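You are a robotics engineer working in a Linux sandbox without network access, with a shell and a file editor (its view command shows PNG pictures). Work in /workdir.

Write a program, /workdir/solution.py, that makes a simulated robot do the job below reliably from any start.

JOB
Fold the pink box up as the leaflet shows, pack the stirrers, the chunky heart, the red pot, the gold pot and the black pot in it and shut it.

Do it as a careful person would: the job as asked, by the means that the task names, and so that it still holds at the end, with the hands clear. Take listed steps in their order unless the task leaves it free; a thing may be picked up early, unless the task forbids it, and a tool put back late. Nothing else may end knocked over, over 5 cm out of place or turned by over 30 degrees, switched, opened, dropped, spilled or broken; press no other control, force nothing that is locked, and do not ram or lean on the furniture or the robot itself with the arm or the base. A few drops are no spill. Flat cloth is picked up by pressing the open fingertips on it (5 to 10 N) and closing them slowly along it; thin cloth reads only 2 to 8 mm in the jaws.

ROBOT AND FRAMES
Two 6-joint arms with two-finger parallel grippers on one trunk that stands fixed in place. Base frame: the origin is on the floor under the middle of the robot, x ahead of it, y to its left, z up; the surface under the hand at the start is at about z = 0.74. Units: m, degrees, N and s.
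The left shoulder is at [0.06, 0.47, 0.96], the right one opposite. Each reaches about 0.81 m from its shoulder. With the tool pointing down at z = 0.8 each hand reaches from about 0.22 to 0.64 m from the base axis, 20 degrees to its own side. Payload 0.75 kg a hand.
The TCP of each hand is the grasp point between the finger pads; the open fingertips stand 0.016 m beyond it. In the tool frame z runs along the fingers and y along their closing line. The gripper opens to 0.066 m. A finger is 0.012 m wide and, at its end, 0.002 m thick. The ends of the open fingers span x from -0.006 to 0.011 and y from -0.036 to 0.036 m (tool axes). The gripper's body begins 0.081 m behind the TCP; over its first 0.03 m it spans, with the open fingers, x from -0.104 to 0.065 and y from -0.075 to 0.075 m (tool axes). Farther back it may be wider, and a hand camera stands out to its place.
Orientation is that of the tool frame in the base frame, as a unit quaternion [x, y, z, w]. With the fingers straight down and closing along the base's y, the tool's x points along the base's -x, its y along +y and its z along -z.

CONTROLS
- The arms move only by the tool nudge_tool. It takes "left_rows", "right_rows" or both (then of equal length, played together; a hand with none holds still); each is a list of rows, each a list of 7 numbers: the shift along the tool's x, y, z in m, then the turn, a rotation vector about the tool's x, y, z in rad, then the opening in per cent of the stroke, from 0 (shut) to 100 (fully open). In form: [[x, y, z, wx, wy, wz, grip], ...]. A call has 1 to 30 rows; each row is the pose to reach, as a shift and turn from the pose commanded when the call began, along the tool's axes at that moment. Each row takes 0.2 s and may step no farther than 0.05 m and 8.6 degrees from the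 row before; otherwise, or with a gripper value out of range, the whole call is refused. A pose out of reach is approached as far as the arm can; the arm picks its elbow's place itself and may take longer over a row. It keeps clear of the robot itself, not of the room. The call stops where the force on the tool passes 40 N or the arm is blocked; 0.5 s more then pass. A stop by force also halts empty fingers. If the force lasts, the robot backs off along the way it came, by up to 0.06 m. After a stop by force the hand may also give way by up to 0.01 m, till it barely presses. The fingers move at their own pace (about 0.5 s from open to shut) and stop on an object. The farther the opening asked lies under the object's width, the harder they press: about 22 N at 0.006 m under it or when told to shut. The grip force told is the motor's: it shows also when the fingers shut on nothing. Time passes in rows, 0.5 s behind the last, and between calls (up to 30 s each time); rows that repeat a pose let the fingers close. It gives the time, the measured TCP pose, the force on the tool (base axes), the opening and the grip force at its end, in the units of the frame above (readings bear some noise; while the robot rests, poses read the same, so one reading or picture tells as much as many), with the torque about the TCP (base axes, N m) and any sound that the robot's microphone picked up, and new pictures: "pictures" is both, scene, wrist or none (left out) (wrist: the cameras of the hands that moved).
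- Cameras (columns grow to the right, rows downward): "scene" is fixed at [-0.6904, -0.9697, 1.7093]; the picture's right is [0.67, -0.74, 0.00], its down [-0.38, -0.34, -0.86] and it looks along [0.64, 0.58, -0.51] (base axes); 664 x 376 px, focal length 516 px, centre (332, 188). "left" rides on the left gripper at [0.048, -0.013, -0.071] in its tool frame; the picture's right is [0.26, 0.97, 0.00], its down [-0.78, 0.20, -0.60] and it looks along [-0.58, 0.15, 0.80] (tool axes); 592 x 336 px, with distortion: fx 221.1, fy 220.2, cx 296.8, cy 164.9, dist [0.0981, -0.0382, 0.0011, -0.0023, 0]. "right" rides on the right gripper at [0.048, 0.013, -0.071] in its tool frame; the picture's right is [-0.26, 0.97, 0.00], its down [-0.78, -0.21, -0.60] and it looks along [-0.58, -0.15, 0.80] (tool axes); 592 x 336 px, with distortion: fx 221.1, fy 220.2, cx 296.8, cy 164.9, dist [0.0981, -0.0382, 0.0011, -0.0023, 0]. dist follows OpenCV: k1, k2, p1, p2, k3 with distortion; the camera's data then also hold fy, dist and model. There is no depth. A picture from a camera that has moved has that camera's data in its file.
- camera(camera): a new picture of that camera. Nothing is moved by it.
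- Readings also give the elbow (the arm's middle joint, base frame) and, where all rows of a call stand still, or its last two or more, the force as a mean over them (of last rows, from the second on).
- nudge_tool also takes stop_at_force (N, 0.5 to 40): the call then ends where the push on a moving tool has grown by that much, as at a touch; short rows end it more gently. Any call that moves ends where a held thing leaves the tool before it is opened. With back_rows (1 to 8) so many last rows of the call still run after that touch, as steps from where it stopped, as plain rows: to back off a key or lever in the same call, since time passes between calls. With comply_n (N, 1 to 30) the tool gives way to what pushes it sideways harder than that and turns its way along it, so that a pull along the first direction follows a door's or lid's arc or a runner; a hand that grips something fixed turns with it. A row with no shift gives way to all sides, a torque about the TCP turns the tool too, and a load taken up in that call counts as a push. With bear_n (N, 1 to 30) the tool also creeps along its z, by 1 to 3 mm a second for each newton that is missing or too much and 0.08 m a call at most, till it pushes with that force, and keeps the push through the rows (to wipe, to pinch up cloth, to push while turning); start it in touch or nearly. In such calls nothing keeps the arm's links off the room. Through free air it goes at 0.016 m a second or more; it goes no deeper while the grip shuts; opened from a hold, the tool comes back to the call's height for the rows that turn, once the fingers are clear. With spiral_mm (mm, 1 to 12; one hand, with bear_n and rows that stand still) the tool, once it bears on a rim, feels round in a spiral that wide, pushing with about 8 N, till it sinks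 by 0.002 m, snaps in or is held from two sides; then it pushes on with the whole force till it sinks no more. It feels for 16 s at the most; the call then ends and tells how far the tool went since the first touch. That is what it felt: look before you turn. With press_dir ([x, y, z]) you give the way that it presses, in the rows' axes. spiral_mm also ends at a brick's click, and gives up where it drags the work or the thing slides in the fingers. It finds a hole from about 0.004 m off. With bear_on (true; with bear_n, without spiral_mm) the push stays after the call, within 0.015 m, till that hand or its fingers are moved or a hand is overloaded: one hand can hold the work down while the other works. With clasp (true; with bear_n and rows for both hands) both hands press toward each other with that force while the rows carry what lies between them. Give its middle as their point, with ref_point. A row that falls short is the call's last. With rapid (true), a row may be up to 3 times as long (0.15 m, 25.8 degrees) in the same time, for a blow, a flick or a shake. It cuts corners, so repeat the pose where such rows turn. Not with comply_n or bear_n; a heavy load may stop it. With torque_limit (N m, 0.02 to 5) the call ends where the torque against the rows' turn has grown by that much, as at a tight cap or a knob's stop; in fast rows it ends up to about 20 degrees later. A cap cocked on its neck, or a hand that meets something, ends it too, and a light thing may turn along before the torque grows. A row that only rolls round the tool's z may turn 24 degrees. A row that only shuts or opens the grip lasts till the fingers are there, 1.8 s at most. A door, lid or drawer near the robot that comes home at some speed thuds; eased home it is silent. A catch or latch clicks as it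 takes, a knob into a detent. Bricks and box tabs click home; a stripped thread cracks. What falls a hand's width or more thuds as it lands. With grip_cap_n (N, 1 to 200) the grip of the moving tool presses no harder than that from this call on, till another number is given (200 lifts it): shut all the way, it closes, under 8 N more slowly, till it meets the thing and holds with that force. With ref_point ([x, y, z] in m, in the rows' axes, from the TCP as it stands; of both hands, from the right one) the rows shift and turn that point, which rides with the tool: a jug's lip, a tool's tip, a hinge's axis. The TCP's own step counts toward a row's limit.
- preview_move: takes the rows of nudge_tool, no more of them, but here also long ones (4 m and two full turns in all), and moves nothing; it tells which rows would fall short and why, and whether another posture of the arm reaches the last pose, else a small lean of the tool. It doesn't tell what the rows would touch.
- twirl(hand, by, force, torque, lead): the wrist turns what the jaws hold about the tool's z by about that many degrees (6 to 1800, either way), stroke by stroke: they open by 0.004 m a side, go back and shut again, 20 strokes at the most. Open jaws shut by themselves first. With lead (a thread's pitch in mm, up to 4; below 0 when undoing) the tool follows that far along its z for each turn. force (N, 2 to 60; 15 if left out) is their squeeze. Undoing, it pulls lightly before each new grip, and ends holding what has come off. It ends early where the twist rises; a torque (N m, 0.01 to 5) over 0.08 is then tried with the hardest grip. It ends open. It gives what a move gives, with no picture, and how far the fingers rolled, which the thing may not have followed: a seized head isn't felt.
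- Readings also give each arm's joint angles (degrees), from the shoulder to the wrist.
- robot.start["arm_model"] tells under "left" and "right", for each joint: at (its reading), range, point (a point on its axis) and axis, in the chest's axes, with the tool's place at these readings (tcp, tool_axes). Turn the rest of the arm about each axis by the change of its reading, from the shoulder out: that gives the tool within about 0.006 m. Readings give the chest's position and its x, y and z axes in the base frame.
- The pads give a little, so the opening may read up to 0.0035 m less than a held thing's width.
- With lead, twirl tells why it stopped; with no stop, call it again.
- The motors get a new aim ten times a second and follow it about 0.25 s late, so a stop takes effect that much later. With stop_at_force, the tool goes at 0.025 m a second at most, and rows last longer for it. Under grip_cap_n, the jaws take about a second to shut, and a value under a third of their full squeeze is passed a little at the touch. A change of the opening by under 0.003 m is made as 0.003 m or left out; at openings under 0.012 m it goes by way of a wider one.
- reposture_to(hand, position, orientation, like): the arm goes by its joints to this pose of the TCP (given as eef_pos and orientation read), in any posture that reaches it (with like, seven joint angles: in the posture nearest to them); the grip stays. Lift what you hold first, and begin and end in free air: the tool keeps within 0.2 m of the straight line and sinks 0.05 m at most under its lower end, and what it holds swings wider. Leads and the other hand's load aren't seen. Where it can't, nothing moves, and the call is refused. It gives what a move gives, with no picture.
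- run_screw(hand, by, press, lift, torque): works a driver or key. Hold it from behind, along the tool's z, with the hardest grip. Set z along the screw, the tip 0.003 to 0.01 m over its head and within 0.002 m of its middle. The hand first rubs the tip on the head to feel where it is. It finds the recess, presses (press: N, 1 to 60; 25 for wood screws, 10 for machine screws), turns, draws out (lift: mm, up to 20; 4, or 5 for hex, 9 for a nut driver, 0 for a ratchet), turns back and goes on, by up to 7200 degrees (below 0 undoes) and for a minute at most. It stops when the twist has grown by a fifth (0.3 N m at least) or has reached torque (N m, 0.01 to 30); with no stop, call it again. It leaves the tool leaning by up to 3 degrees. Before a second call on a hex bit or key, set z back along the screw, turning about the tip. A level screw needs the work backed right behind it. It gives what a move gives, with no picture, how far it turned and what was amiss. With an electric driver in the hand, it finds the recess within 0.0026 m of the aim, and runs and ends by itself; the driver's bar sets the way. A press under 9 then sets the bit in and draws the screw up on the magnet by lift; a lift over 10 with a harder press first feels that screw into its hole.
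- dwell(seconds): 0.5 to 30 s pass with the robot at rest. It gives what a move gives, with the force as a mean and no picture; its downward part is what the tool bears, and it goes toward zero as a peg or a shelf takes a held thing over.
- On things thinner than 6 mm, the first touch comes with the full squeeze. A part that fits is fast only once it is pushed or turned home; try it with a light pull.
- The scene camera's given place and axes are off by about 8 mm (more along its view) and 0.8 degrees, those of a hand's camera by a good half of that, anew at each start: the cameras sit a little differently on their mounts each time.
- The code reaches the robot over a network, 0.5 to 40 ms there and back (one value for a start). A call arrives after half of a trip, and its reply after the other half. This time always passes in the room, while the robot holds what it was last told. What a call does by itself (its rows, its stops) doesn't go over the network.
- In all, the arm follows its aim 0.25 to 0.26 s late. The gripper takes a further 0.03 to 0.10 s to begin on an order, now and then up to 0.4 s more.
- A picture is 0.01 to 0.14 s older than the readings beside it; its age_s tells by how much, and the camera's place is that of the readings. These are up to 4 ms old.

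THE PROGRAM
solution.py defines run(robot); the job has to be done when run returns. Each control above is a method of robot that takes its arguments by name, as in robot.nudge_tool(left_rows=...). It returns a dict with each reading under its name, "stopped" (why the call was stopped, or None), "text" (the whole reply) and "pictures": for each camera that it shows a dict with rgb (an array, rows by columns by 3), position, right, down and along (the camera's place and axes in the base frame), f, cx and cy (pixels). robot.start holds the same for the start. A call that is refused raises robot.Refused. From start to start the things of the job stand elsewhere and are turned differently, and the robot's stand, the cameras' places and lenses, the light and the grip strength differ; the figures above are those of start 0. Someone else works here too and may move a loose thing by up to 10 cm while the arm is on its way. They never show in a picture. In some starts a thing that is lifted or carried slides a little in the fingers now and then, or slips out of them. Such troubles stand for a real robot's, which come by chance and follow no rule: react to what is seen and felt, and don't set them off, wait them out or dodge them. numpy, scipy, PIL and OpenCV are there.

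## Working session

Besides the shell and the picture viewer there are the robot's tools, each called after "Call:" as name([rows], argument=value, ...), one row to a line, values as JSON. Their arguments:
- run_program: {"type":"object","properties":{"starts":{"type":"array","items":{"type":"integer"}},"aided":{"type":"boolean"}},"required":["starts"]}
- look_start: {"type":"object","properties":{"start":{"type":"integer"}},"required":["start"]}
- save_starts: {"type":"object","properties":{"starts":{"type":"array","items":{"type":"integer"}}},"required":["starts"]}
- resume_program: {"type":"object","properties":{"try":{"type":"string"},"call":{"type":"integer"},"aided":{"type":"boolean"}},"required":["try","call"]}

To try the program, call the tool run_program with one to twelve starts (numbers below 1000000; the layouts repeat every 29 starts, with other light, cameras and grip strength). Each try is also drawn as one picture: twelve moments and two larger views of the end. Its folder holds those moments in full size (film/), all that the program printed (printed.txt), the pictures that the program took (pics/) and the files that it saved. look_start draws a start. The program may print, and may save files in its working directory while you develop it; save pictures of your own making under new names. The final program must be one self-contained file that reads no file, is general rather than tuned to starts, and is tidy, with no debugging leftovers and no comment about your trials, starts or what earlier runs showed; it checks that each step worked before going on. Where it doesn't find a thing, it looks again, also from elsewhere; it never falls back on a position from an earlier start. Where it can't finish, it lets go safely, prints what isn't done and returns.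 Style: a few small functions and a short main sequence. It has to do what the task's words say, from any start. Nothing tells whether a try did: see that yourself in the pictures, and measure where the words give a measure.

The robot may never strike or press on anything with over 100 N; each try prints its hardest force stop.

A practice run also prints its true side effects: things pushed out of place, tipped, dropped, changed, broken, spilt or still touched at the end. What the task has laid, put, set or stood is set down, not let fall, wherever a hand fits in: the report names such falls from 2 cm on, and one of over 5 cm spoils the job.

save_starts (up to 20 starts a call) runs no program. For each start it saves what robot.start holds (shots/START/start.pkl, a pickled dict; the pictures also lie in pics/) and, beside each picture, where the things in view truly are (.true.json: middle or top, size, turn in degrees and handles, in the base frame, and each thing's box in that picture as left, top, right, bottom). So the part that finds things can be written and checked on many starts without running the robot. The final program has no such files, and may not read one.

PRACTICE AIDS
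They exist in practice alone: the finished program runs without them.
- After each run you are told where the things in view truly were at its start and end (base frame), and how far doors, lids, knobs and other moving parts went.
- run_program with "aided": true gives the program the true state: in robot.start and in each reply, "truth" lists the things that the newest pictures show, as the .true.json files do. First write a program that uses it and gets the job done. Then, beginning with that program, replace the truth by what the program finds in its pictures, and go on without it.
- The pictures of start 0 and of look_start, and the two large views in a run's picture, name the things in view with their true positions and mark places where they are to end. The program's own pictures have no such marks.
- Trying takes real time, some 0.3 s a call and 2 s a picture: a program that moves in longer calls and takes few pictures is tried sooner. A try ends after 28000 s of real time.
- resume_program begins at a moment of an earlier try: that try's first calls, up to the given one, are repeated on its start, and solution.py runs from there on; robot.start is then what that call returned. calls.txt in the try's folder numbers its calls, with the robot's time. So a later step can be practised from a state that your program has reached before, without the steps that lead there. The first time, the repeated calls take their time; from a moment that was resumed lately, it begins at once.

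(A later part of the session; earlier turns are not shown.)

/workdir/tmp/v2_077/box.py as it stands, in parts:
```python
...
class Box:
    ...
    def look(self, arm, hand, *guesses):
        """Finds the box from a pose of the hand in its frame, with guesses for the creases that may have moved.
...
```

Call:
run_program(starts=[110,111,112,113,114,115,116,117,118,119])

```text
start 110: the program ran to its end; ended at 1439 s after 715 calls; force stops 0; side effects: none; picture: runs/079_start110/film.png
truly, at the start (base frame, m): pink box middle [0.323, -0.031, 0.741], turned -162.0 degrees; stirrers middle [0.295, 0.382, 0.748], turned 143.0 degrees; pink box inside top [0.323, -0.033, 0.743], turned -162.0 degrees; chunky heart middle [0.417, 0.205, 0.749], turned 7.0 degrees; red pot middle [0.348, 0.23, 0.755], turned 169.0 degrees; gold pot middle [0.281, 0.216, 0.755], turned 59.0 degrees; black pot middle [0.509, 0.165, 0.755], turned 74.0 degrees; pink box right side middle [0.207, -0.069, 0.741], turned to 0.0 degrees (shut 90.0, open 0.0); pink box front wall middle [0.288, 0.076, 0.741], turned to -0.0 degrees (shut 90.0, open 0.0); pink box back wall middle [0.358, -0.138, 0.741], turned to -0.0 degrees (shut 90.0, open 0.0); pink box wall top middle [0.279, 0.103, 0.741], turned to -0.0 degrees (shut 90.0, open 0.0); pink box right back ear middle [0.241, -0.175, 0.741], turned to 0.0 degrees (shut 90.0, open 0.0); pink box left side middle [0.439, 0.007, 0.741], turned to 0.0 degrees (shut 90.0, open 0.0); pink box inner wall middle [0.271, 0.13, 0.741], turned to -0.0 degrees (shut 90.0, open 0.0); pink box left front ear middle [0.404, 0.114, 0.741], turned to -0.0 degrees (shut 90.0, open 0.0); pink box left back ear middle [0.473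, -0.1, 0.741], turned to 0.0 degrees (shut 90.0, open 0.0)
truly, at the end (base frame, m): pink box back wall middle [0.376, -0.159, 0.767], turned to 87.7 degrees (shut 90.0, open 0.0); pink box lid middle [0.377, -0.078, 0.789], turned to 94.6 degrees (shut 90.0, open 0.0); pink box wall top middle [0.377, 0.012, 0.793], turned to 89.7 degrees (shut 90.0, open 0.0); pink box right lid wing middle [0.285, -0.075, 0.769], turned to 90.3 degrees (shut 90.0, open 0.0); pink box right side middle [0.28, -0.07, 0.767], turned to 89.7 degrees (shut 90.0, open 0.0); pink box front wall middle [0.377, 0.016, 0.767], turned to 89.4 degrees (shut 90.0, open 0.0); pink box inner wall middle [0.377, 0.009, 0.767], turned to 89.5 degrees (shut 90.0, open 0.0); pink box left side middle [0.473, -0.072, 0.767], turned to 89.7 degrees (shut 90.0, open 0.0)
truly, parts that move: pink box right side turns from 90 (shut) to 0 (open) degrees: 0 at the start, 0 to 129.7 on the way, 89.7 at the end; pink box front wall turns from 90 (shut) to 0 (open) degrees: -0 at the start, -1.4 to 90.6 on the way, 89.4 at the end; pink box back wall turns from 90 (shut) to 0 (open) degrees: -0 at the start, -0.4 to 90.5 on the way, 87.7 at the end; pink box wall top turns from 90 (shut) to 0 (open) degrees: -0 at the start, -0.1 to 93.3 on the way, 89.7 at the end; pink box right back ear turns from 90 (shut) to 0 (open) degrees: 0 at the start, -1.3 to 148.6 on the way, 89.5 at the end; pink box left side turns from 90 (shut) to 0 (open) degrees: 0 at the start, 0 to 141.6 on the way, 89.7 at the end; pink box inner wall turns from 90 (shut) to 0 (open) degrees: -0 at the start, -0.8 to 109.5 on the way, 89.5 at the end; pink box left front ear turns from 90 (shut) to 0 (open) degrees: -0 at the start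, -15.5 to 144.5 on the way, 89.6 at the end

start 111: the program ran to its end; ended at 1508 s after 754 calls; force stops 2, the hardest at 40 N; side effects: none; picture: runs/079_start111/film.png
truly, at the start (base frame, m): pink box middle [0.445, -0.126, 0.741], turned 177.0 degrees; stirrers middle [0.348, 0.21, 0.748], turned 32.0 degrees; pink box inside top [0.445, -0.128, 0.743], turned 177.0 degrees; chunky heart middle [0.381, 0.343, 0.749], turned -120.0 degrees; red pot middle [0.495, 0.247, 0.755], turned -8.0 degrees; gold pot middle [0.567, 0.196, 0.755], turned 80.0 degrees; black pot middle [0.467, 0.134, 0.755], turned -113.0 degrees; pink box right side middle [0.323, -0.12, 0.741], turned to 0.0 degrees (shut 90.0, open 0.0); pink box right front ear middle [0.329, -0.008, 0.741], turned to -0.0 degrees (shut 90.0, open 0.0); pink box right back ear middle [0.318, -0.232, 0.741], turned to 0.0 degrees (shut 90.0, open 0.0); pink box front wall middle [0.451, -0.014, 0.741], turned to -0.0 degrees (shut 90.0, open 0.0); pink box wall top middle [0.452, 0.015, 0.741], turned to -0.0 degrees (shut 90.0, open 0.0); pink box back wall middle [0.44, -0.238, 0.741], turned to -0.0 degrees (shut 90.0, open 0.0); pink box inner wall middle [0.453, 0.044, 0.741], turned to -0.0 degrees (shut 90.0, open 0.0); pink box left side middle [0.567, -0.132, 0.741], turned to 0.0 degrees (shut 90.0, open 0.0); pink box right lid wing middle [0.323, -0.343, 0.741], turned to 0.0 degrees (shut 90.0, open 0.0)
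truly, at the end (base frame, m): pink box middle [0.37, -0.071, 0.741], turned 180.0 degrees; pink box back wall middle [0.37, -0.159, 0.767], turned to 87.7 degrees (shut 90.0, open 0.0); pink box lid middle [0.37, -0.078, 0.789], turned to 94.6 degrees (shut 90.0, open 0.0); pink box wall top middle [0.37, 0.012, 0.793], turned to 89.3 degrees (shut 90.0, open 0.0); pink box right lid wing middle [0.278, -0.076, 0.769], turned to 89.9 degrees (shut 90.0, open 0.0); pink box right side middle [0.273, -0.071, 0.767], turned to 89.7 degrees (shut 90.0, open 0.0); pink box front wall middle [0.37, 0.016, 0.767], turned to 89.4 degrees (shut 90.0, open 0.0); pink box inner wall middle [0.37, 0.008, 0.768], turned to 90.0 degrees (shut 90.0, open 0.0); pink box left side middle [0.466, -0.071, 0.767], turned to 89.7 degrees (shut 90.0, open 0.0)
truly, parts that move: pink box right side turns from 90 (shut) to 0 (open) degrees: 0 at the start, 0 to 127.9 on the way, 89.7 at the end; pink box right front ear turns from 90 (shut) to 0 (open) degrees: -0 at the start, -0.6 to 147.8 on the way, 89.6 at the end; pink box right back ear turns from 90 (shut) to 0 (open) degrees: 0 at the start, -0.7 to 148.2 on the way, 89.5 at the end; pink box front wall turns from 90 (shut) to 0 (open) degrees: -0 at the start, -1.6 to 90.7 on the way, 89.4 at the end; pink box wall top turns from 90 (shut) to 0 (open) degrees: -0 at the start, -0.1 to 92.7 on the way, 89.3 at the end; pink box back wall turns from 90 (shut) to 0 (open) degrees: -0 at the start, -1.3 to 90.5 on the way, 87.7 at the end; pink box inner wall turns from 90 (shut) to 0 (open) degrees: -0 at the start, -0.8 to 110 on the way, 90 at the end; pink box left side turns from 90 (shut) to 0 (open) degrees: 0 at the start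, 0 to 144.8 on the way, 89.7 at the end

start 112: the program ran to its end; ended at 1428 s after 738 calls; force stops 0; side effects: none; picture: runs/079_start112/film.png
truly, at the start (base frame, m): pink box middle [0.377, -0.043, 0.741], turned -170.0 degrees; stirrers middle [0.579, 0.313, 0.748], turned -80.0 degrees; pink box inside top [0.378, -0.045, 0.743], turned -170.0 degrees; chunky heart middle [0.443, 0.278, 0.749], turned -122.0 degrees; red pot middle [0.353, 0.252, 0.755], turned -69.0 degrees; gold pot middle [0.283, 0.216, 0.755], turned -89.0 degrees; black pot middle [0.57, 0.146, 0.755], turned -161.0 degrees; pink box inner wall middle [0.347, 0.124, 0.741], turned to -0.0 degrees (shut 90.0, open 0.0); pink box wall top middle [0.352, 0.096, 0.741], turned to -0.0 degrees (shut 90.0, open 0.0); pink box right side middle [0.257, -0.065, 0.741], turned to 0.0 degrees (shut 90.0, open 0.0); pink box front wall middle [0.357, 0.067, 0.741], turned to -0.0 degrees (shut 90.0, open 0.0); pink box back wall middle [0.397, -0.154, 0.741], turned to -0.0 degrees (shut 90.0, open 0.0); pink box right front ear middle [0.237, 0.046, 0.741], turned to -0.0 degrees (shut 90.0, open 0.0); pink box left side middle [0.498, -0.021, 0.741], turned to 0.0 degrees (shut 90.0, open 0.0); pink box right back ear middle [0.277, -0.175, 0.741], turned to 0.0 degrees (shut 90.0, open 0.0); pink box left front ear middle [0.477, 0.089, 0.741], turned to -0.0 degrees (shut 90.0, open 0.0)
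truly, at the end (base frame, m): pink box back wall middle [0.372, -0.152, 0.767], turned to 87.6 degrees (shut 90.0, open 0.0); pink box lid middle [0.373, -0.072, 0.789], turned to 94.7 degrees (shut 90.0, open 0.0); pink box right lid wing middle [0.281, -0.068, 0.769], turned to 89.4 degrees (shut 90.0, open 0.0); pink box wall top middle [0.374, 0.019, 0.793], turned to 88.1 degrees (shut 90.0, open 0.0); pink box right side middle [0.276, -0.064, 0.767], turned to 89.6 degrees (shut 90.0, open 0.0); pink box front wall middle [0.374, 0.022, 0.767], turned to 89.4 degrees (shut 90.0, open 0.0); pink box inner wall middle [0.374, 0.015, 0.768], turned to 91.1 degrees (shut 90.0, open 0.0); pink box left side middle [0.47, -0.066, 0.767], turned to 89.6 degrees (shut 90.0, open 0.0)
truly, parts that move: pink box inner wall turns from 90 (shut) to 0 (open) degrees: -0 at the start, -1.4 to 110.1 on the way, 91.1 at the end; pink box wall top turns from 90 (shut) to 0 (open) degrees: -0 at the start, -0.1 to 91.1 on the way, 88.1 at the end; pink box right side turns from 90 (shut) to 0 (open) degrees: 0 at the start, 0 to 127 on the way, 89.6 at the end; pink box front wall turns from 90 (shut) to 0 (open) degrees: -0 at the start, -1.9 to 91.6 on the way, 89.4 at the end; pink box back wall turns from 90 (shut) to 0 (open) degrees: -0 at the start, -0.8 to 90.5 on the way, 87.6 at the end; pink box right front ear turns from 90 (shut) to 0 (open) degrees: -0 at the start, -0.3 to 147.9 on the way, 89.6 at the end; pink box left side turns from 90 (shut) to 0 (open) degrees: 0 at the start, 0 to 142.9 on the way, 89.6 at the end; pink box right back ear turns from 90 (shut) to 0 (open) degrees: 0 at the start, -0.1 to 148.3 on the way, 89.5 at the end

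start 113: the program ran to its end; ended at 1460 s after 735 calls; force stops 0; side effects: none; picture: runs/079_start113/film.png
truly, at the start (base frame, m): pink box middle [0.392, -0.074, 0.741], turned -164.0 degrees; stirrers middle [0.555, 0.223, 0.748], turned -125.0 degrees; pink box inside top [0.393, -0.075, 0.743], turned -164.0 degrees; chunky heart middle [0.59, 0.353, 0.749], turned 159.0 degrees; red pot middle [0.455, 0.277, 0.755], turned 61.0 degrees; gold pot middle [0.353, 0.39, 0.755], turned -25.0 degrees; black pot middle [0.3, 0.181, 0.755], turned 94.0 degrees; pink box front wall middle [0.362, 0.034, 0.741], turned to -0.0 degrees (shut 90.0, open 0.0); pink box wall top middle [0.354, 0.062, 0.741], turned to -0.0 degrees (shut 90.0, open 0.0); pink box right front ear middle [0.244, 0.001, 0.741], turned to -0.0 degrees (shut 90.0, open 0.0); pink box inner wall middle [0.346, 0.089, 0.741], turned to -0.0 degrees (shut 90.0, open 0.0); pink box right side middle [0.275, -0.107, 0.741], turned to 0.0 degrees (shut 90.0, open 0.0); pink box left front ear middle [0.479, 0.068, 0.741], turned to -0.0 degrees (shut 90.0, open 0.0); pink box left side middle [0.51, -0.04, 0.741], turned to 0.0 degrees (shut 90.0, open 0.0); pink box back wall middle [0.423, -0.182, 0.741], turned to -0.0 degrees (shut 90.0, open 0.0); pink box right back ear middle [0.306, -0.215, 0.741], turned to 0.0 degrees (shut 90.0, open 0.0)
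truly, at the end (base frame, m): pink box back wall middle [0.368, -0.152, 0.767], turned to 87.7 degrees (shut 90.0, open 0.0); pink box lid middle [0.368, -0.071, 0.789], turned to 94.6 degrees (shut 90.0, open 0.0); pink box wall top middle [0.368, 0.019, 0.792], turned to 90.7 degrees (shut 90.0, open 0.0); pink box right lid wing middle [0.276, -0.069, 0.769], turned to 89.8 degrees (shut 90.0, open 0.0); pink box right side middle [0.272, -0.064, 0.767], turned to 89.7 degrees (shut 90.0, open 0.0); pink box front wall middle [0.368, 0.023, 0.767], turned to 89.5 degrees (shut 90.0, open 0.0); pink box inner wall middle [0.368, 0.016, 0.767], turned to 89.6 degrees (shut 90.0, open 0.0); pink box left side middle [0.465, -0.064, 0.767], turned to 89.7 degrees (shut 90.0, open 0.0)
truly, parts that move: pink box front wall turns from 90 (shut) to 0 (open) degrees: -0 at the start, -1.2 to 91 on the way, 89.5 at the end; pink box wall top turns from 90 (shut) to 0 (open) degrees: -0 at the start, -0.1 to 93.3 on the way, 90.7 at the end; pink box right front ear turns from 90 (shut) to 0 (open) degrees: -0 at the start, -0.5 to 148.1 on the way, 89.6 at the end; pink box inner wall turns from 90 (shut) to 0 (open) degrees: -0 at the start, -0.8 to 109.4 on the way, 89.6 at the end; pink box right side turns from 90 (shut) to 0 (open) degrees: 0 at the start, 0 to 126.7 on the way, 89.7 at the end; pink box left front ear turns from 90 (shut) to 0 (open) degrees: -0 at the start, -12.5 to 145.9 on the way, 89.6 at the end; pink box left side turns from 90 (shut) to 0 (open) degrees: 0 at the start, 0 to 140.4 on the way, 89.7 at the end; pink box back wall turns from 90 (shut) to 0 (open) degrees: -0 at the start, -0.7 to 90.5 on the way, 87.7 at the end

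start 114: the program ran to its end; ended at 1388 s after 704 calls; force stops 1, the hardest at 40 N; side effects: none; picture: runs/079_start114/film.png
truly, at the start (base frame, m): pink box middle [0.392, -0.148, 0.741], turned 147.0 degrees; stirrers middle [0.327, 0.296, 0.748], turned -102.0 degrees; pink box inside top [0.391, -0.149, 0.743], turned 147.0 degrees; chunky heart middle [0.308, 0.107, 0.749], turned 110.0 degrees; red pot middle [0.441, 0.251, 0.755], turned -84.0 degrees; gold pot middle [0.506, 0.173, 0.755], turned -167.0 degrees; black pot middle [0.389, 0.18, 0.755], turned 131.0 degrees; pink box right side middle [0.29, -0.081, 0.741], turned to 0.0 degrees (shut 90.0, open 0.0); pink box right front ear middle [0.351, 0.013, 0.741], turned to -0.0 degrees (shut 90.0, open 0.0); pink box right back ear middle [0.229, -0.175, 0.741], turned to 0.0 degrees (shut 90.0, open 0.0); pink box front wall middle [0.454, -0.054, 0.741], turned to -0.0 degrees (shut 90.0, open 0.0); pink box back wall middle [0.331, -0.242, 0.741], turned to -0.0 degrees (shut 90.0, open 0.0); pink box wall top middle [0.469, -0.03, 0.741], turned to -0.0 degrees (shut 90.0, open 0.0); pink box inner wall middle [0.485, -0.006, 0.741], turned to -0.0 degrees (shut 90.0, open 0.0); pink box right lid wing middle [0.177, -0.273, 0.741], turned to 0.0 degrees (shut 90.0, open 0.0); pink box left side middle [0.494, -0.215, 0.741], turned to 0.0 degrees (shut 90.0, open 0.0)
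truly, at the end (base frame, m): pink box middle [0.376, -0.068, 0.741], turned 180.0 degrees; pink box back wall middle [0.376, -0.155, 0.767], turned to 87.7 degrees (shut 90.0, open 0.0); pink box lid middle [0.376, -0.075, 0.789], turned to 94.6 degrees (shut 90.0, open 0.0); pink box wall top middle [0.376, 0.016, 0.793], turned to 89.5 degrees (shut 90.0, open 0.0); pink box right lid wing middle [0.284, -0.072, 0.769], turned to 89.5 degrees (shut 90.0, open 0.0); pink box right side middle [0.279, -0.068, 0.767], turned to 89.7 degrees (shut 90.0, open 0.0); pink box front wall middle [0.376, 0.019, 0.767], turned to 89.4 degrees (shut 90.0, open 0.0); pink box inner wall middle [0.376, 0.012, 0.767], turned to 89.7 degrees (shut 90.0, open 0.0); pink box left side middle [0.472, -0.068, 0.767], turned to 89.7 degrees (shut 90.0, open 0.0)
truly, parts that move: pink box right side turns from 90 (shut) to 0 (open) degrees: 0 at the start, 0 to 133.1 on the way, 89.7 at the end; pink box right front ear turns from 90 (shut) to 0 (open) degrees: -0 at the start, -0.2 to 147.6 on the way, 89.6 at the end; pink box right back ear turns from 90 (shut) to 0 (open) degrees: 0 at the start, -0.2 to 148.8 on the way, 89.5 at the end; pink box front wall turns from 90 (shut) to 0 (open) degrees: -0 at the start, -1.3 to 90.6 on the way, 89.4 at the end; pink box back wall turns from 90 (shut) to 0 (open) degrees: -0 at the start, -0.5 to 90.5 on the way, 87.7 at the end; pink box wall top turns from 90 (shut) to 0 (open) degrees: -0 at the start, -0.1 to 93.1 on the way, 89.5 at the end; pink box inner wall turns from 90 (shut) to 0 (open) degrees: -0 at the start, -0.8 to 110 on the way, 89.7 at the end; pink box right lid wing turns from 90 (shut) to 0 (open) degrees: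 0 at the start, 0 to 153.5 on the way, 89.5 at the end

start 115: the program ran to its end; ended at 1415 s after 729 calls; force stops 1, the hardest at 40 N; side effects: none; picture: runs/079_start115/film.png
truly, at the start (base frame, m): pink box middle [0.439, -0.119, 0.741], turned -170.0 degrees; stirrers middle [0.624, 0.24, 0.748], turned -56.0 degrees; pink box inside top [0.439, -0.121, 0.743], turned -170.0 degrees; chunky heart middle [0.537, 0.171, 0.749], turned 75.0 degrees; red pot middle [0.303, 0.234, 0.755], turned -9.0 degrees; gold pot middle [0.391, 0.181, 0.755], turned -136.0 degrees; black pot middle [0.487, 0.267, 0.755], turned -178.0 degrees; pink box right front ear middle [0.3, -0.029, 0.741], turned to -0.0 degrees (shut 90.0, open 0.0); pink box right side middle [0.318, -0.14, 0.741], turned to 0.0 degrees (shut 90.0, open 0.0); pink box inner wall middle [0.41, 0.048, 0.741], turned to -0.0 degrees (shut 90.0, open 0.0); pink box front wall middle [0.42, -0.009, 0.741], turned to -0.0 degrees (shut 90.0, open 0.0); pink box wall top middle [0.415, 0.02, 0.741], turned to -0.0 degrees (shut 90.0, open 0.0); pink box right back ear middle [0.337, -0.25, 0.741], turned to 0.0 degrees (shut 90.0, open 0.0); pink box left front ear middle [0.54, 0.012, 0.741], turned to -0.0 degrees (shut 90.0, open 0.0); pink box back wall middle [0.457, -0.23, 0.741], turned to -0.0 degrees (shut 90.0, open 0.0); pink box left side middle [0.559, -0.099, 0.741], turned to 0.0 degrees (shut 90.0, open 0.0)
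truly, at the end (base frame, m): pink box back wall middle [0.382, -0.159, 0.767], turned to 87.7 degrees (shut 90.0, open 0.0); pink box lid middle [0.383, -0.078, 0.789], turned to 94.6 degrees (shut 90.0, open 0.0); pink box wall top middle [0.383, 0.012, 0.792], turned to 91.9 degrees (shut 90.0, open 0.0); pink box right lid wing middle [0.291, -0.075, 0.769], turned to 90.2 degrees (shut 90.0, open 0.0); pink box right side middle [0.286, -0.071, 0.767], turned to 89.7 degrees (shut 90.0, open 0.0); pink box front wall middle [0.383, 0.015, 0.767], turned to 89.5 degrees (shut 90.0, open 0.0); pink box inner wall middle [0.383, 0.009, 0.767], turned to 88.5 degrees (shut 90.0, open 0.0); pink box left side middle [0.479, -0.072, 0.767], turned to 89.7 degrees (shut 90.0, open 0.0)
truly, parts that move: pink box right front ear turns from 90 (shut) to 0 (open) degrees: -0 at the start, -0.8 to 147.5 on the way, 89.6 at the end; pink box right side turns from 90 (shut) to 0 (open) degrees: 0 at the start, 0 to 128.9 on the way, 89.7 at the end; pink box inner wall turns from 90 (shut) to 0 (open) degrees: -0 at the start, -1.3 to 109.7 on the way, 88.5 at the end; pink box front wall turns from 90 (shut) to 0 (open) degrees: -0 at the start, -1.7 to 90.7 on the way, 89.5 at the end; pink box wall top turns from 90 (shut) to 0 (open) degrees: -0 at the start, -0.1 to 93.9 on the way, 91.9 at the end; pink box right back ear turns from 90 (shut) to 0 (open) degrees: 0 at the start, 0 to 148.1 on the way, 89.5 at the end; pink box left front ear turns from 90 (shut) to 0 (open) degrees: -0 at the start, -11.6 to 145.6 on the way, 89.6 at the end; pink box back wall turns from 90 (shut) to 0 (open) degrees: -0 at the start, -1 to 90.5 on the way, 87.7 at the end

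start 116: the program ran to its end; ended at 1324 s after 662 calls; force stops 0; side effects: none; picture: runs/079_start116/film.png
truly, at the start (base frame, m): pink box middle [0.397, -0.073, 0.741], turned 157.0 degrees; stirrers middle [0.317, 0.344, 0.748], turned 62.0 degrees; pink box inside top [0.396, -0.075, 0.743], turned 157.0 degrees; chunky heart middle [0.49, 0.286, 0.749], turned -163.0 degrees; red pot middle [0.423, 0.166, 0.755], turned -16.0 degrees; gold pot middle [0.32, 0.154, 0.755], turned 100.0 degrees; black pot middle [0.397, 0.247, 0.755], turned -106.0 degrees; pink box right side middle [0.285, -0.025, 0.741], turned to 0.0 degrees (shut 90.0, open 0.0); pink box right back ear middle [0.241, -0.127, 0.741], turned to 0.0 degrees (shut 90.0, open 0.0); pink box back wall middle [0.352, -0.176, 0.741], turned to -0.0 degrees (shut 90.0, open 0.0); pink box right front ear middle [0.33, 0.079, 0.741], turned to -0.0 degrees (shut 90.0, open 0.0); pink box front wall middle [0.442, 0.03, 0.741], turned to -0.0 degrees (shut 90.0, open 0.0); pink box right lid wing middle [0.206, -0.233, 0.741], turned to 0.0 degrees (shut 90.0, open 0.0); pink box inner wall middle [0.464, 0.082, 0.741], turned to -0.0 degrees (shut 90.0, open 0.0); pink box wall top middle [0.453, 0.056, 0.741], turned to -0.0 degrees (shut 90.0, open 0.0); pink box lid middle [0.31, -0.274, 0.741], turned to 0.0 degrees (shut 90.0, open 0.0)
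truly, at the end (base frame, m): pink box back wall middle [0.378, -0.154, 0.767], turned to 87.7 degrees (shut 90.0, open 0.0); pink box lid middle [0.376, -0.073, 0.789], turned to 94.6 degrees (shut 90.0, open 0.0); pink box wall top middle [0.373, 0.017, 0.792], turned to 91.1 degrees (shut 90.0, open 0.0); pink box right lid wing middle [0.284, -0.074, 0.769], turned to 91.0 degrees (shut 90.0, open 0.0); pink box right side middle [0.279, -0.069, 0.767], turned to 89.7 degrees (shut 90.0, open 0.0); pink box front wall middle [0.373, 0.021, 0.767], turned to 89.5 degrees (shut 90.0, open 0.0); pink box inner wall middle [0.373, 0.014, 0.767], turned to 88.4 degrees (shut 90.0, open 0.0); pink box lid flap middle [0.373, 0.009, 0.765], turned to 84.7 degrees (shut 90.0, open 0.0); pink box left side middle [0.472, -0.063, 0.767], turned to 89.7 degrees (shut 90.0, open 0.0); box leaflet middle [0.681, -0.137, 0.873], turned -94.0 degrees
truly, parts that move: pink box right side turns from 90 (shut) to 0 (open) degrees: 0 at the start, 0 to 131.5 on the way, 89.7 at the end; pink box right back ear turns from 90 (shut) to 0 (open) degrees: 0 at the start, 0 to 148.1 on the way, 89.5 at the end; pink box back wall turns from 90 (shut) to 0 (open) degrees: -0 at the start, -0.5 to 90.5 on the way, 87.7 at the end; pink box right front ear turns from 90 (shut) to 0 (open) degrees: -0 at the start, -0.3 to 147.2 on the way, 89.6 at the end; pink box front wall turns from 90 (shut) to 0 (open) degrees: -0 at the start, -1.6 to 90.6 on the way, 89.5 at the end; pink box right lid wing turns from 90 (shut) to 0 (open) degrees: 0 at the start, 0 to 159 on the way, 91 at the end; pink box inner wall turns from 90 (shut) to 0 (open) degrees: -0 at the start, -0.8 to 109.3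 on the way, 88.4 at the end; pink box wall top turns from 90 (shut) to 0 (open) degrees: -0 at the start, -0.1 to 94 on the way, 91.1 at the end

start 117: the program ran to its end; ended at 1451 s after 741 calls; force stops 1, the hardest at 40 N; side effects: none; picture: runs/079_start117/film.png
truly, at the start (base frame, m): pink box middle [0.335, -0.096, 0.741], turned -162.0 degrees; stirrers middle [0.511, 0.105, 0.748], turned -38.0 degrees; pink box inside top [0.336, -0.098, 0.743], turned -162.0 degrees; chunky heart middle [0.314, 0.184, 0.749], turned 116.0 degrees; red pot middle [0.533, 0.252, 0.755], turned -40.0 degrees; gold pot middle [0.433, 0.301, 0.755], turned 124.0 degrees; black pot middle [0.435, 0.368, 0.755], turned -47.0 degrees; pink box front wall middle [0.301, 0.011, 0.741], turned to -0.0 degrees (shut 90.0, open 0.0); pink box wall top middle [0.292, 0.038, 0.741], turned to -0.0 degrees (shut 90.0, open 0.0); pink box left front ear middle [0.417, 0.049, 0.741], turned to -0.0 degrees (shut 90.0, open 0.0); pink box left side middle [0.452, -0.058, 0.741], turned to 0.0 degrees (shut 90.0, open 0.0); pink box inner wall middle [0.283, 0.065, 0.741], turned to -0.0 degrees (shut 90.0, open 0.0); pink box right front ear middle [0.185, -0.026, 0.741], turned to -0.0 degrees (shut 90.0, open 0.0); pink box right side middle [0.219, -0.134, 0.741], turned to 0.0 degrees (shut 90.0, open 0.0); pink box back wall middle [0.37, -0.203, 0.741], turned to -0.0 degrees (shut 90.0, open 0.0); pink box left back ear middle [0.486, -0.165, 0.741], turned to 0.0 degrees (shut 90.0, open 0.0)
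truly, at the end (base frame, m): pink box middle [0.375, -0.069, 0.741], turned -180.0 degrees; pink box back wall middle [0.376, -0.156, 0.767], turned to 87.7 degrees (shut 90.0, open 0.0); pink box lid middle [0.375, -0.076, 0.789], turned to 94.6 degrees (shut 90.0, open 0.0); pink box right lid wing middle [0.283, -0.074, 0.769], turned to 89.6 degrees (shut 90.0, open 0.0); pink box wall top middle [0.375, 0.015, 0.793], turned to 88.3 degrees (shut 90.0, open 0.0); pink box right side middle [0.278, -0.069, 0.767], turned to 89.6 degrees (shut 90.0, open 0.0); pink box front wall middle [0.375, 0.018, 0.767], turned to 89.4 degrees (shut 90.0, open 0.0); pink box inner wall middle [0.375, 0.011, 0.768], turned to 90.9 degrees (shut 90.0, open 0.0); pink box left side middle [0.472, -0.068, 0.767], turned to 89.6 degrees (shut 90.0, open 0.0)
truly, parts that move: pink box front wall turns from 90 (shut) to 0 (open) degrees: -0 at the start, -1.7 to 90.7 on the way, 89.4 at the end; pink box wall top turns from 90 (shut) to 0 (open) degrees: -0 at the start, -0.1 to 91.6 on the way, 88.3 at the end; pink box left front ear turns from 90 (shut) to 0 (open) degrees: -0 at the start, -13.6 to 147.6 on the way, 89.6 at the end; pink box left side turns from 90 (shut) to 0 (open) degrees: 0 at the start, 0 to 141.2 on the way, 89.6 at the end; pink box inner wall turns from 90 (shut) to 0 (open) degrees: -0 at the start, -1.1 to 110 on the way, 90.9 at the end; pink box right front ear turns from 90 (shut) to 0 (open) degrees: -0 at the start, -1.3 to 147.4 on the way, 89.6 at the end; pink box right side turns from 90 (shut) to 0 (open) degrees: 0 at the start, 0 to 131.8 on the way, 89.6 at the end; pink box back wall turns from 90 (shut) to 0 (open) degrees: -0 at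 the start, -1.3 to 90.5 on the way, 87.7 at the end

start 118: the program ran to its end; ended at 1376 s after 692 calls; force stops 0; side effects: none; picture: runs/079_start118/film.png
truly, at the start (base frame, m): pink box middle [0.379, -0.1, 0.741], turned 153.0 degrees; stirrers middle [0.325, 0.311, 0.748], turned -90.0 degrees; pink box inside top [0.379, -0.102, 0.743], turned 153.0 degrees; chunky heart middle [0.402, 0.305, 0.749], turned -86.0 degrees; red pot middle [0.394, 0.149, 0.755], turned -108.0 degrees; gold pot middle [0.52, 0.116, 0.755], turned 116.0 degrees; black pot middle [0.525, 0.27, 0.755], turned 175.0 degrees; pink box right side middle [0.27, -0.045, 0.741], turned to 0.0 degrees (shut 90.0, open 0.0); pink box right front ear middle [0.321, 0.055, 0.741], turned to -0.0 degrees (shut 90.0, open 0.0); pink box right back ear middle [0.22, -0.145, 0.741], turned to 0.0 degrees (shut 90.0, open 0.0); pink box front wall middle [0.43, 0.0, 0.741], turned to -0.0 degrees (shut 90.0, open 0.0); pink box back wall middle [0.329, -0.201, 0.741], turned to -0.0 degrees (shut 90.0, open 0.0); pink box wall top middle [0.443, 0.026, 0.741], turned to -0.0 degrees (shut 90.0, open 0.0); pink box inner wall middle [0.455, 0.051, 0.741], turned to -0.0 degrees (shut 90.0, open 0.0); pink box left side middle [0.489, -0.155, 0.741], turned to 0.0 degrees (shut 90.0, open 0.0); pink box right lid wing middle [0.18, -0.249, 0.741], turned to 0.0 degrees (shut 90.0, open 0.0)
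truly, at the end (base frame, m): pink box back wall middle [0.382, -0.155, 0.767], turned to 87.7 degrees (shut 90.0, open 0.0); pink box lid middle [0.382, -0.075, 0.789], turned to 94.6 degrees (shut 90.0, open 0.0); pink box wall top middle [0.382, 0.016, 0.793], turned to 87.9 degrees (shut 90.0, open 0.0); pink box right lid wing middle [0.29, -0.072, 0.769], turned to 89.9 degrees (shut 90.0, open 0.0); pink box right side middle [0.285, -0.068, 0.767], turned to 89.6 degrees (shut 90.0, open 0.0); pink box front wall middle [0.382, 0.019, 0.767], turned to 89.5 degrees (shut 90.0, open 0.0); pink box inner wall middle [0.382, 0.013, 0.768], turned to 92.5 degrees (shut 90.0, open 0.0); pink box left side middle [0.478, -0.068, 0.767], turned to 89.6 degrees (shut 90.0, open 0.0); box leaflet middle [0.677, -0.13, 0.873], turned -84.0 degrees
truly, parts that move: pink box right side turns from 90 (shut) to 0 (open) degrees: 0 at the start, 0 to 129.1 on the way, 89.6 at the end; pink box right front ear turns from 90 (shut) to 0 (open) degrees: -0 at the start, -1.3 to 148.2 on the way, 89.6 at the end; pink box right back ear turns from 90 (shut) to 0 (open) degrees: 0 at the start, -1.3 to 148.1 on the way, 89.6 at the end; pink box front wall turns from 90 (shut) to 0 (open) degrees: -0 at the start, -1.4 to 90.8 on the way, 89.5 at the end; pink box back wall turns from 90 (shut) to 0 (open) degrees: -0 at the start, -0.6 to 90.5 on the way, 87.7 at the end; pink box wall top turns from 90 (shut) to 0 (open) degrees: -0 at the start, -0.2 to 90.3 on the way, 87.9 at the end; pink box inner wall turns from 90 (shut) to 0 (open) degrees: -0 at the start, -1.3 to 109.7 on the way, 92.5 at the end; pink box left side turns from 90 (shut) to 0 (open) degrees: 0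 at the start, 0 to 141.8 on the way, 89.6 at the end

start 119: the program ran to its end; ended at 1496 s after 756 calls; force stops 0; side effects: none; picture: runs/079_start119/film.png
truly, at the start (base frame, m): pink box middle [0.4, -0.047, 0.741], turned 162.0 degrees; stirrers middle [0.489, 0.291, 0.748], turned -86.0 degrees; pink box inside top [0.4, -0.049, 0.743], turned 162.0 degrees; chunky heart middle [0.306, 0.36, 0.749], turned -64.0 degrees; red pot middle [0.431, 0.301, 0.755], turned -57.0 degrees; gold pot middle [0.351, 0.206, 0.755], turned 49.0 degrees; black pot middle [0.558, 0.278, 0.755], turned 60.0 degrees; pink box right side middle [0.284, -0.01, 0.741], turned to 0.0 degrees (shut 90.0, open 0.0); pink box right front ear middle [0.318, 0.097, 0.741], turned to -0.0 degrees (shut 90.0, open 0.0); pink box right back ear middle [0.25, -0.117, 0.741], turned to 0.0 degrees (shut 90.0, open 0.0); pink box front wall middle [0.434, 0.06, 0.741], turned to -0.0 degrees (shut 90.0, open 0.0); pink box wall top middle [0.443, 0.088, 0.741], turned to -0.0 degrees (shut 90.0, open 0.0); pink box back wall middle [0.366, -0.154, 0.741], turned to -0.0 degrees (shut 90.0, open 0.0); pink box inner wall middle [0.451, 0.115, 0.741], turned to -0.0 degrees (shut 90.0, open 0.0); pink box right lid wing middle [0.226, -0.225, 0.741], turned to 0.0 degrees (shut 90.0, open 0.0); pink box left side middle [0.517, -0.084, 0.741], turned to 0.0 degrees (shut 90.0, open 0.0)
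truly, at the end (base frame, m): pink box middle [0.371, -0.065, 0.741], turned 180.0 degrees; pink box back wall middle [0.371, -0.153, 0.767], turned to 87.7 degrees (shut 90.0, open 0.0); pink box lid middle [0.371, -0.072, 0.789], turned to 94.6 degrees (shut 90.0, open 0.0); pink box right lid wing middle [0.279, -0.069, 0.769], turned to 90.3 degrees (shut 90.0, open 0.0); pink box wall top middle [0.372, 0.018, 0.793], turned to 89.8 degrees (shut 90.0, open 0.0); pink box right side middle [0.275, -0.065, 0.767], turned to 89.7 degrees (shut 90.0, open 0.0); pink box front wall middle [0.372, 0.022, 0.767], turned to 89.4 degrees (shut 90.0, open 0.0); pink box inner wall middle [0.372, 0.015, 0.767], turned to 89.4 degrees (shut 90.0, open 0.0); pink box left side middle [0.468, -0.066, 0.767], turned to 89.7 degrees (shut 90.0, open 0.0)
truly, parts that move: pink box right side turns from 90 (shut) to 0 (open) degrees: 0 at the start, 0 to 131.8 on the way, 89.7 at the end; pink box right front ear turns from 90 (shut) to 0 (open) degrees: -0 at the start, -1.4 to 148 on the way, 89.6 at the end; pink box right back ear turns from 90 (shut) to 0 (open) degrees: 0 at the start, -1.4 to 148.3 on the way, 89.5 at the end; pink box front wall turns from 90 (shut) to 0 (open) degrees: -0 at the start, -1.2 to 90.8 on the way, 89.4 at the end; pink box wall top turns from 90 (shut) to 0 (open) degrees: -0 at the start, -0.1 to 93.2 on the way, 89.8 at the end; pink box back wall turns from 90 (shut) to 0 (open) degrees: -0 at the start, -0.1 to 90.5 on the way, 87.7 at the end; pink box inner wall turns from 90 (shut) to 0 (open) degrees: -0 at the start, -0.9 to 109.9 on the way, 89.4 at the end; pink box right lid wing turns from 90 (shut) to 0 (open) degrees: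 0 at the start, 0 to 155.9 on the way, 90.3 at the end
```

```bash
cd /workdir; for d in runs/079_start*; do echo "$d: $(cat $d/printed.txt)"; done; ls runs/079_start110/pics | tail -24 | tr '\n' ' '; echo; ls runs/079_start110/pics | wc -l
```

```text
runs/079_start110: 
runs/079_start111: 
runs/079_start112: 
runs/079_start113: 
runs/079_start114: 
runs/079_start115: 
runs/079_start116: 
runs/079_start117: 
runs/079_start118: 
runs/079_start119: 
715_left.json 715_left.png 717_left.json 717_left.png 719_left.json 719_left.png 721_left.json 721_left.png 723_left.json 723_left.png 735_left.json 735_left.png 737_left.json 737_left.png 740_right.json 740_right.png 742_left.json 742_left.png 753_left.json 753_left.png 761_left.json 761_left.png 772_left.json 772_left.png 
210
```

```bash
cd /workdir && cat > tmp/chk.py <<'E'
"""Montage: for each run the right hand's look into the box before shutting, and the last left look."""
import sys,glob,cv2,numpy as np,os
tiles=[]
for d in sorted(glob.glob('runs/'+sys.argv[1])):
    r=sorted(glob.glob(d+'/pics/*_right.png'),key=lambda p:int(os.path.basename(p).split('_')[0]))[-1]
    n=int(os.path.basename(r).split('_')[0])
    ls=sorted(glob.glob(d+'/pics/*_left.png'),key=lambda p:int(os.path.basename(p).split('_')[0]))
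    after=[p for p in ls if int(os.path.basename(p).split('_')[0])>n]
    a=cv2.imread(after[0])[20:270,130:470]; b=cv2.imread(ls[-1])[0:250,130:470]
    t=np.hstack([a,b]); cv2.putText(t,d[-3:],(4,18),0,0.6,(0,255,255),2)
    tiles.append(cv2.resize(t,None,fx=0.75,fy=0.75,interpolation=cv2.INTER_AREA))
while len(tiles)%3: tiles.append(tiles[0]*0)
cv2.imwrite('tmp/m.png',np.vstack([np.hstack(tiles[i:i+3]) for i in range(0,len(tiles),3)]))
E
python3 tmp/chk.py '079_*'
```

```text
(no output)
```

View /workdir/tmp/m.png

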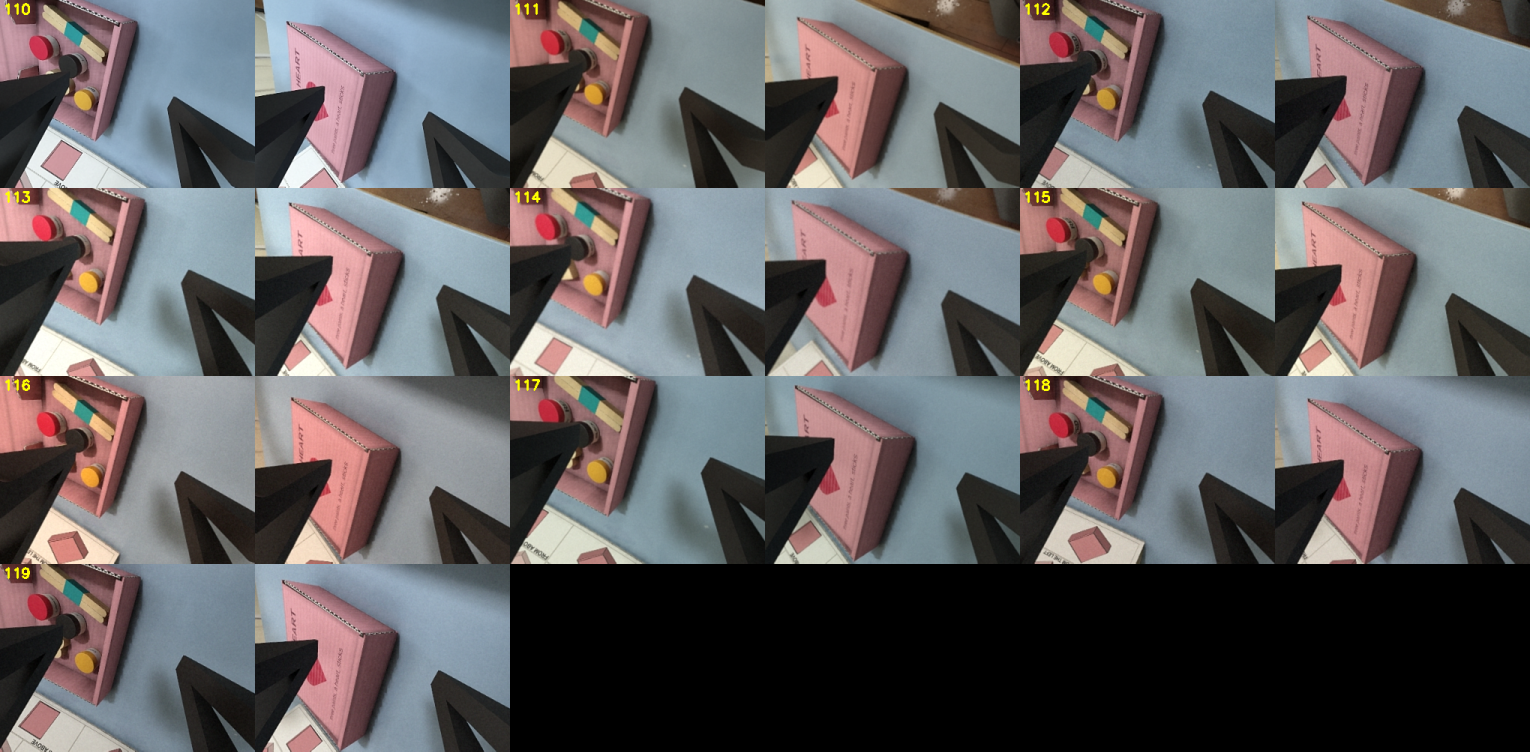

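```bash
cd /workdir && cat > tmp/chk2.py <<'E'
"""Montage: for each run the last left look of the packing."""
import sys,glob,cv2,numpy as np,os
num=lambda p:int(os.path.basename(p).split('_')[0])
tiles=[]
for d in sorted(glob.glob('runs/'+sys.argv[1])):
    n=max(map(num,glob.glob(d+'/pics/*_right.png')))
    p=max((p for p in glob.glob(d+'/pics/*_left.png') if num(p)<n),key=num)
    t=cv2.imread(p)[40:250,190:430].copy(); cv2.putText(t,d[-3:],(4,18),0,0.6,(0,255,255),2)
    tiles.append(t)
k=int(sys.argv[2]) if len(sys.argv)>2 else 5
while len(tiles)%k: tiles.append(tiles[0]*0)
cv2.imwrite('tmp/m.png',np.vstack([np.hstack(tiles[i:i+k]) for i in range(0,len(tiles),k)]))
E
python3 tmp/chk2.py '079_*'
```

```text
(no output)
```

View /workdir/tmp/m.png

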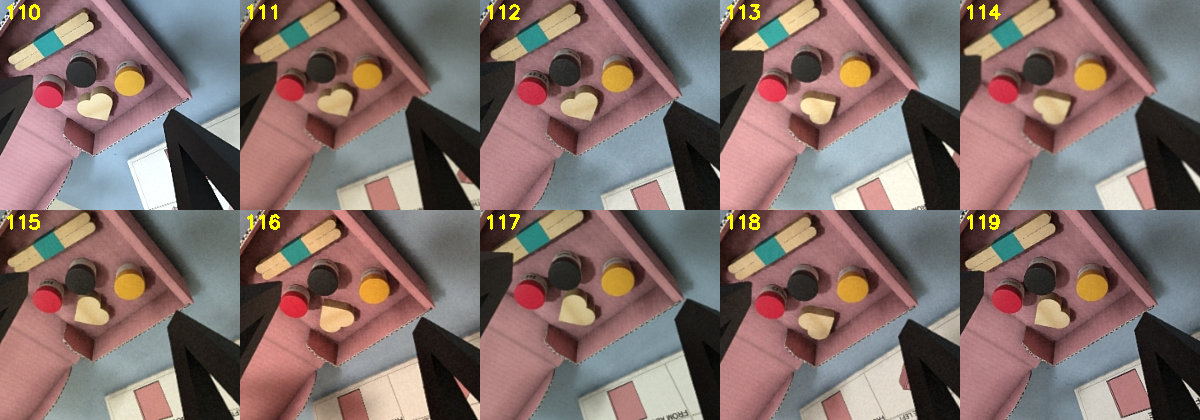

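```bash
cd /workdir && cp solution.py tmp/final_ok_079.py && cp -r v3 tmp/v3_079
for d in runs/077_start10[0-7]; do echo $d; grep -o "BW:[0-9/-]*" $d/log.txt | tr '\n' ' '; echo; done; cat roll.sh; ./roll.sh '077_start100' wings pack 60 2>/dev/null | head -40; grep SNAP runs/077_start100/log.txt
```

```text
runs/077_start100
BW:37/38 BW:38/38 BW:91/90 BW:88/88 BW:90/88 
runs/077_start101
BW:37/37 BW:37/37 BW:91/90 BW:88/87 BW:88/88 
runs/077_start102
BW:35/35 BW:36/35 BW:91/90 BW:88/87 BW:90/88 
runs/077_start103
BW:36/36 BW:37/36 BW:91/90 BW:87/87 BW:89/88 
runs/077_start104
BW:37/38 BW:38/38 BW:91/90 BW:87/87 BW:84/88 
runs/077_start105
BW:36/36 BW:37/36 BW:91/90 BW:87/87 BW:87/88 
runs/077_start106
BW:37/37 BW:38/37 BW:91/90 BW:87/87 BW:88/88 
runs/077_start107
BW:35/36 BW:36/36 BW:90/90 BW:87/87 BW:87/88 
#!/bin/bash
# usage: roll.sh RUNDIRGLOB from to maxlines
for d in $(ls -d /workdir/runs/$1); do echo "--- $(basename $d)"; sed -n "/SNAP $2/,/SNAP $3/p" $d/log.txt | awk '/^STOP.*held thing/{printf "s%s ", $2; next} /^STOP/{printf "FORCE%s ", $2; next} /^SHORT/{if (!p) {match($0,/the arm[^;]*/); printf "SHORT%s(%s) ", $2, substr($0,RSTART+8,RLENGTH-8)}; p=1; next} {p=0; print}' | sed 's/  */ /g; s/\[ /[/g; s/\. / /g; s/\.\]/]/g' | cut -c1-135 | head -${4:-40}; done
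--- 077_start100
== SNAP raise_sides 28
== SNAP fold_ears 193
== SNAP raise_front 257
== SNAP roll_inner 292
== SNAP crease_lid 347
== SNAP raise_back 548
== SNAP pack 569
== SNAP shut 674
== SNAP end 709
```

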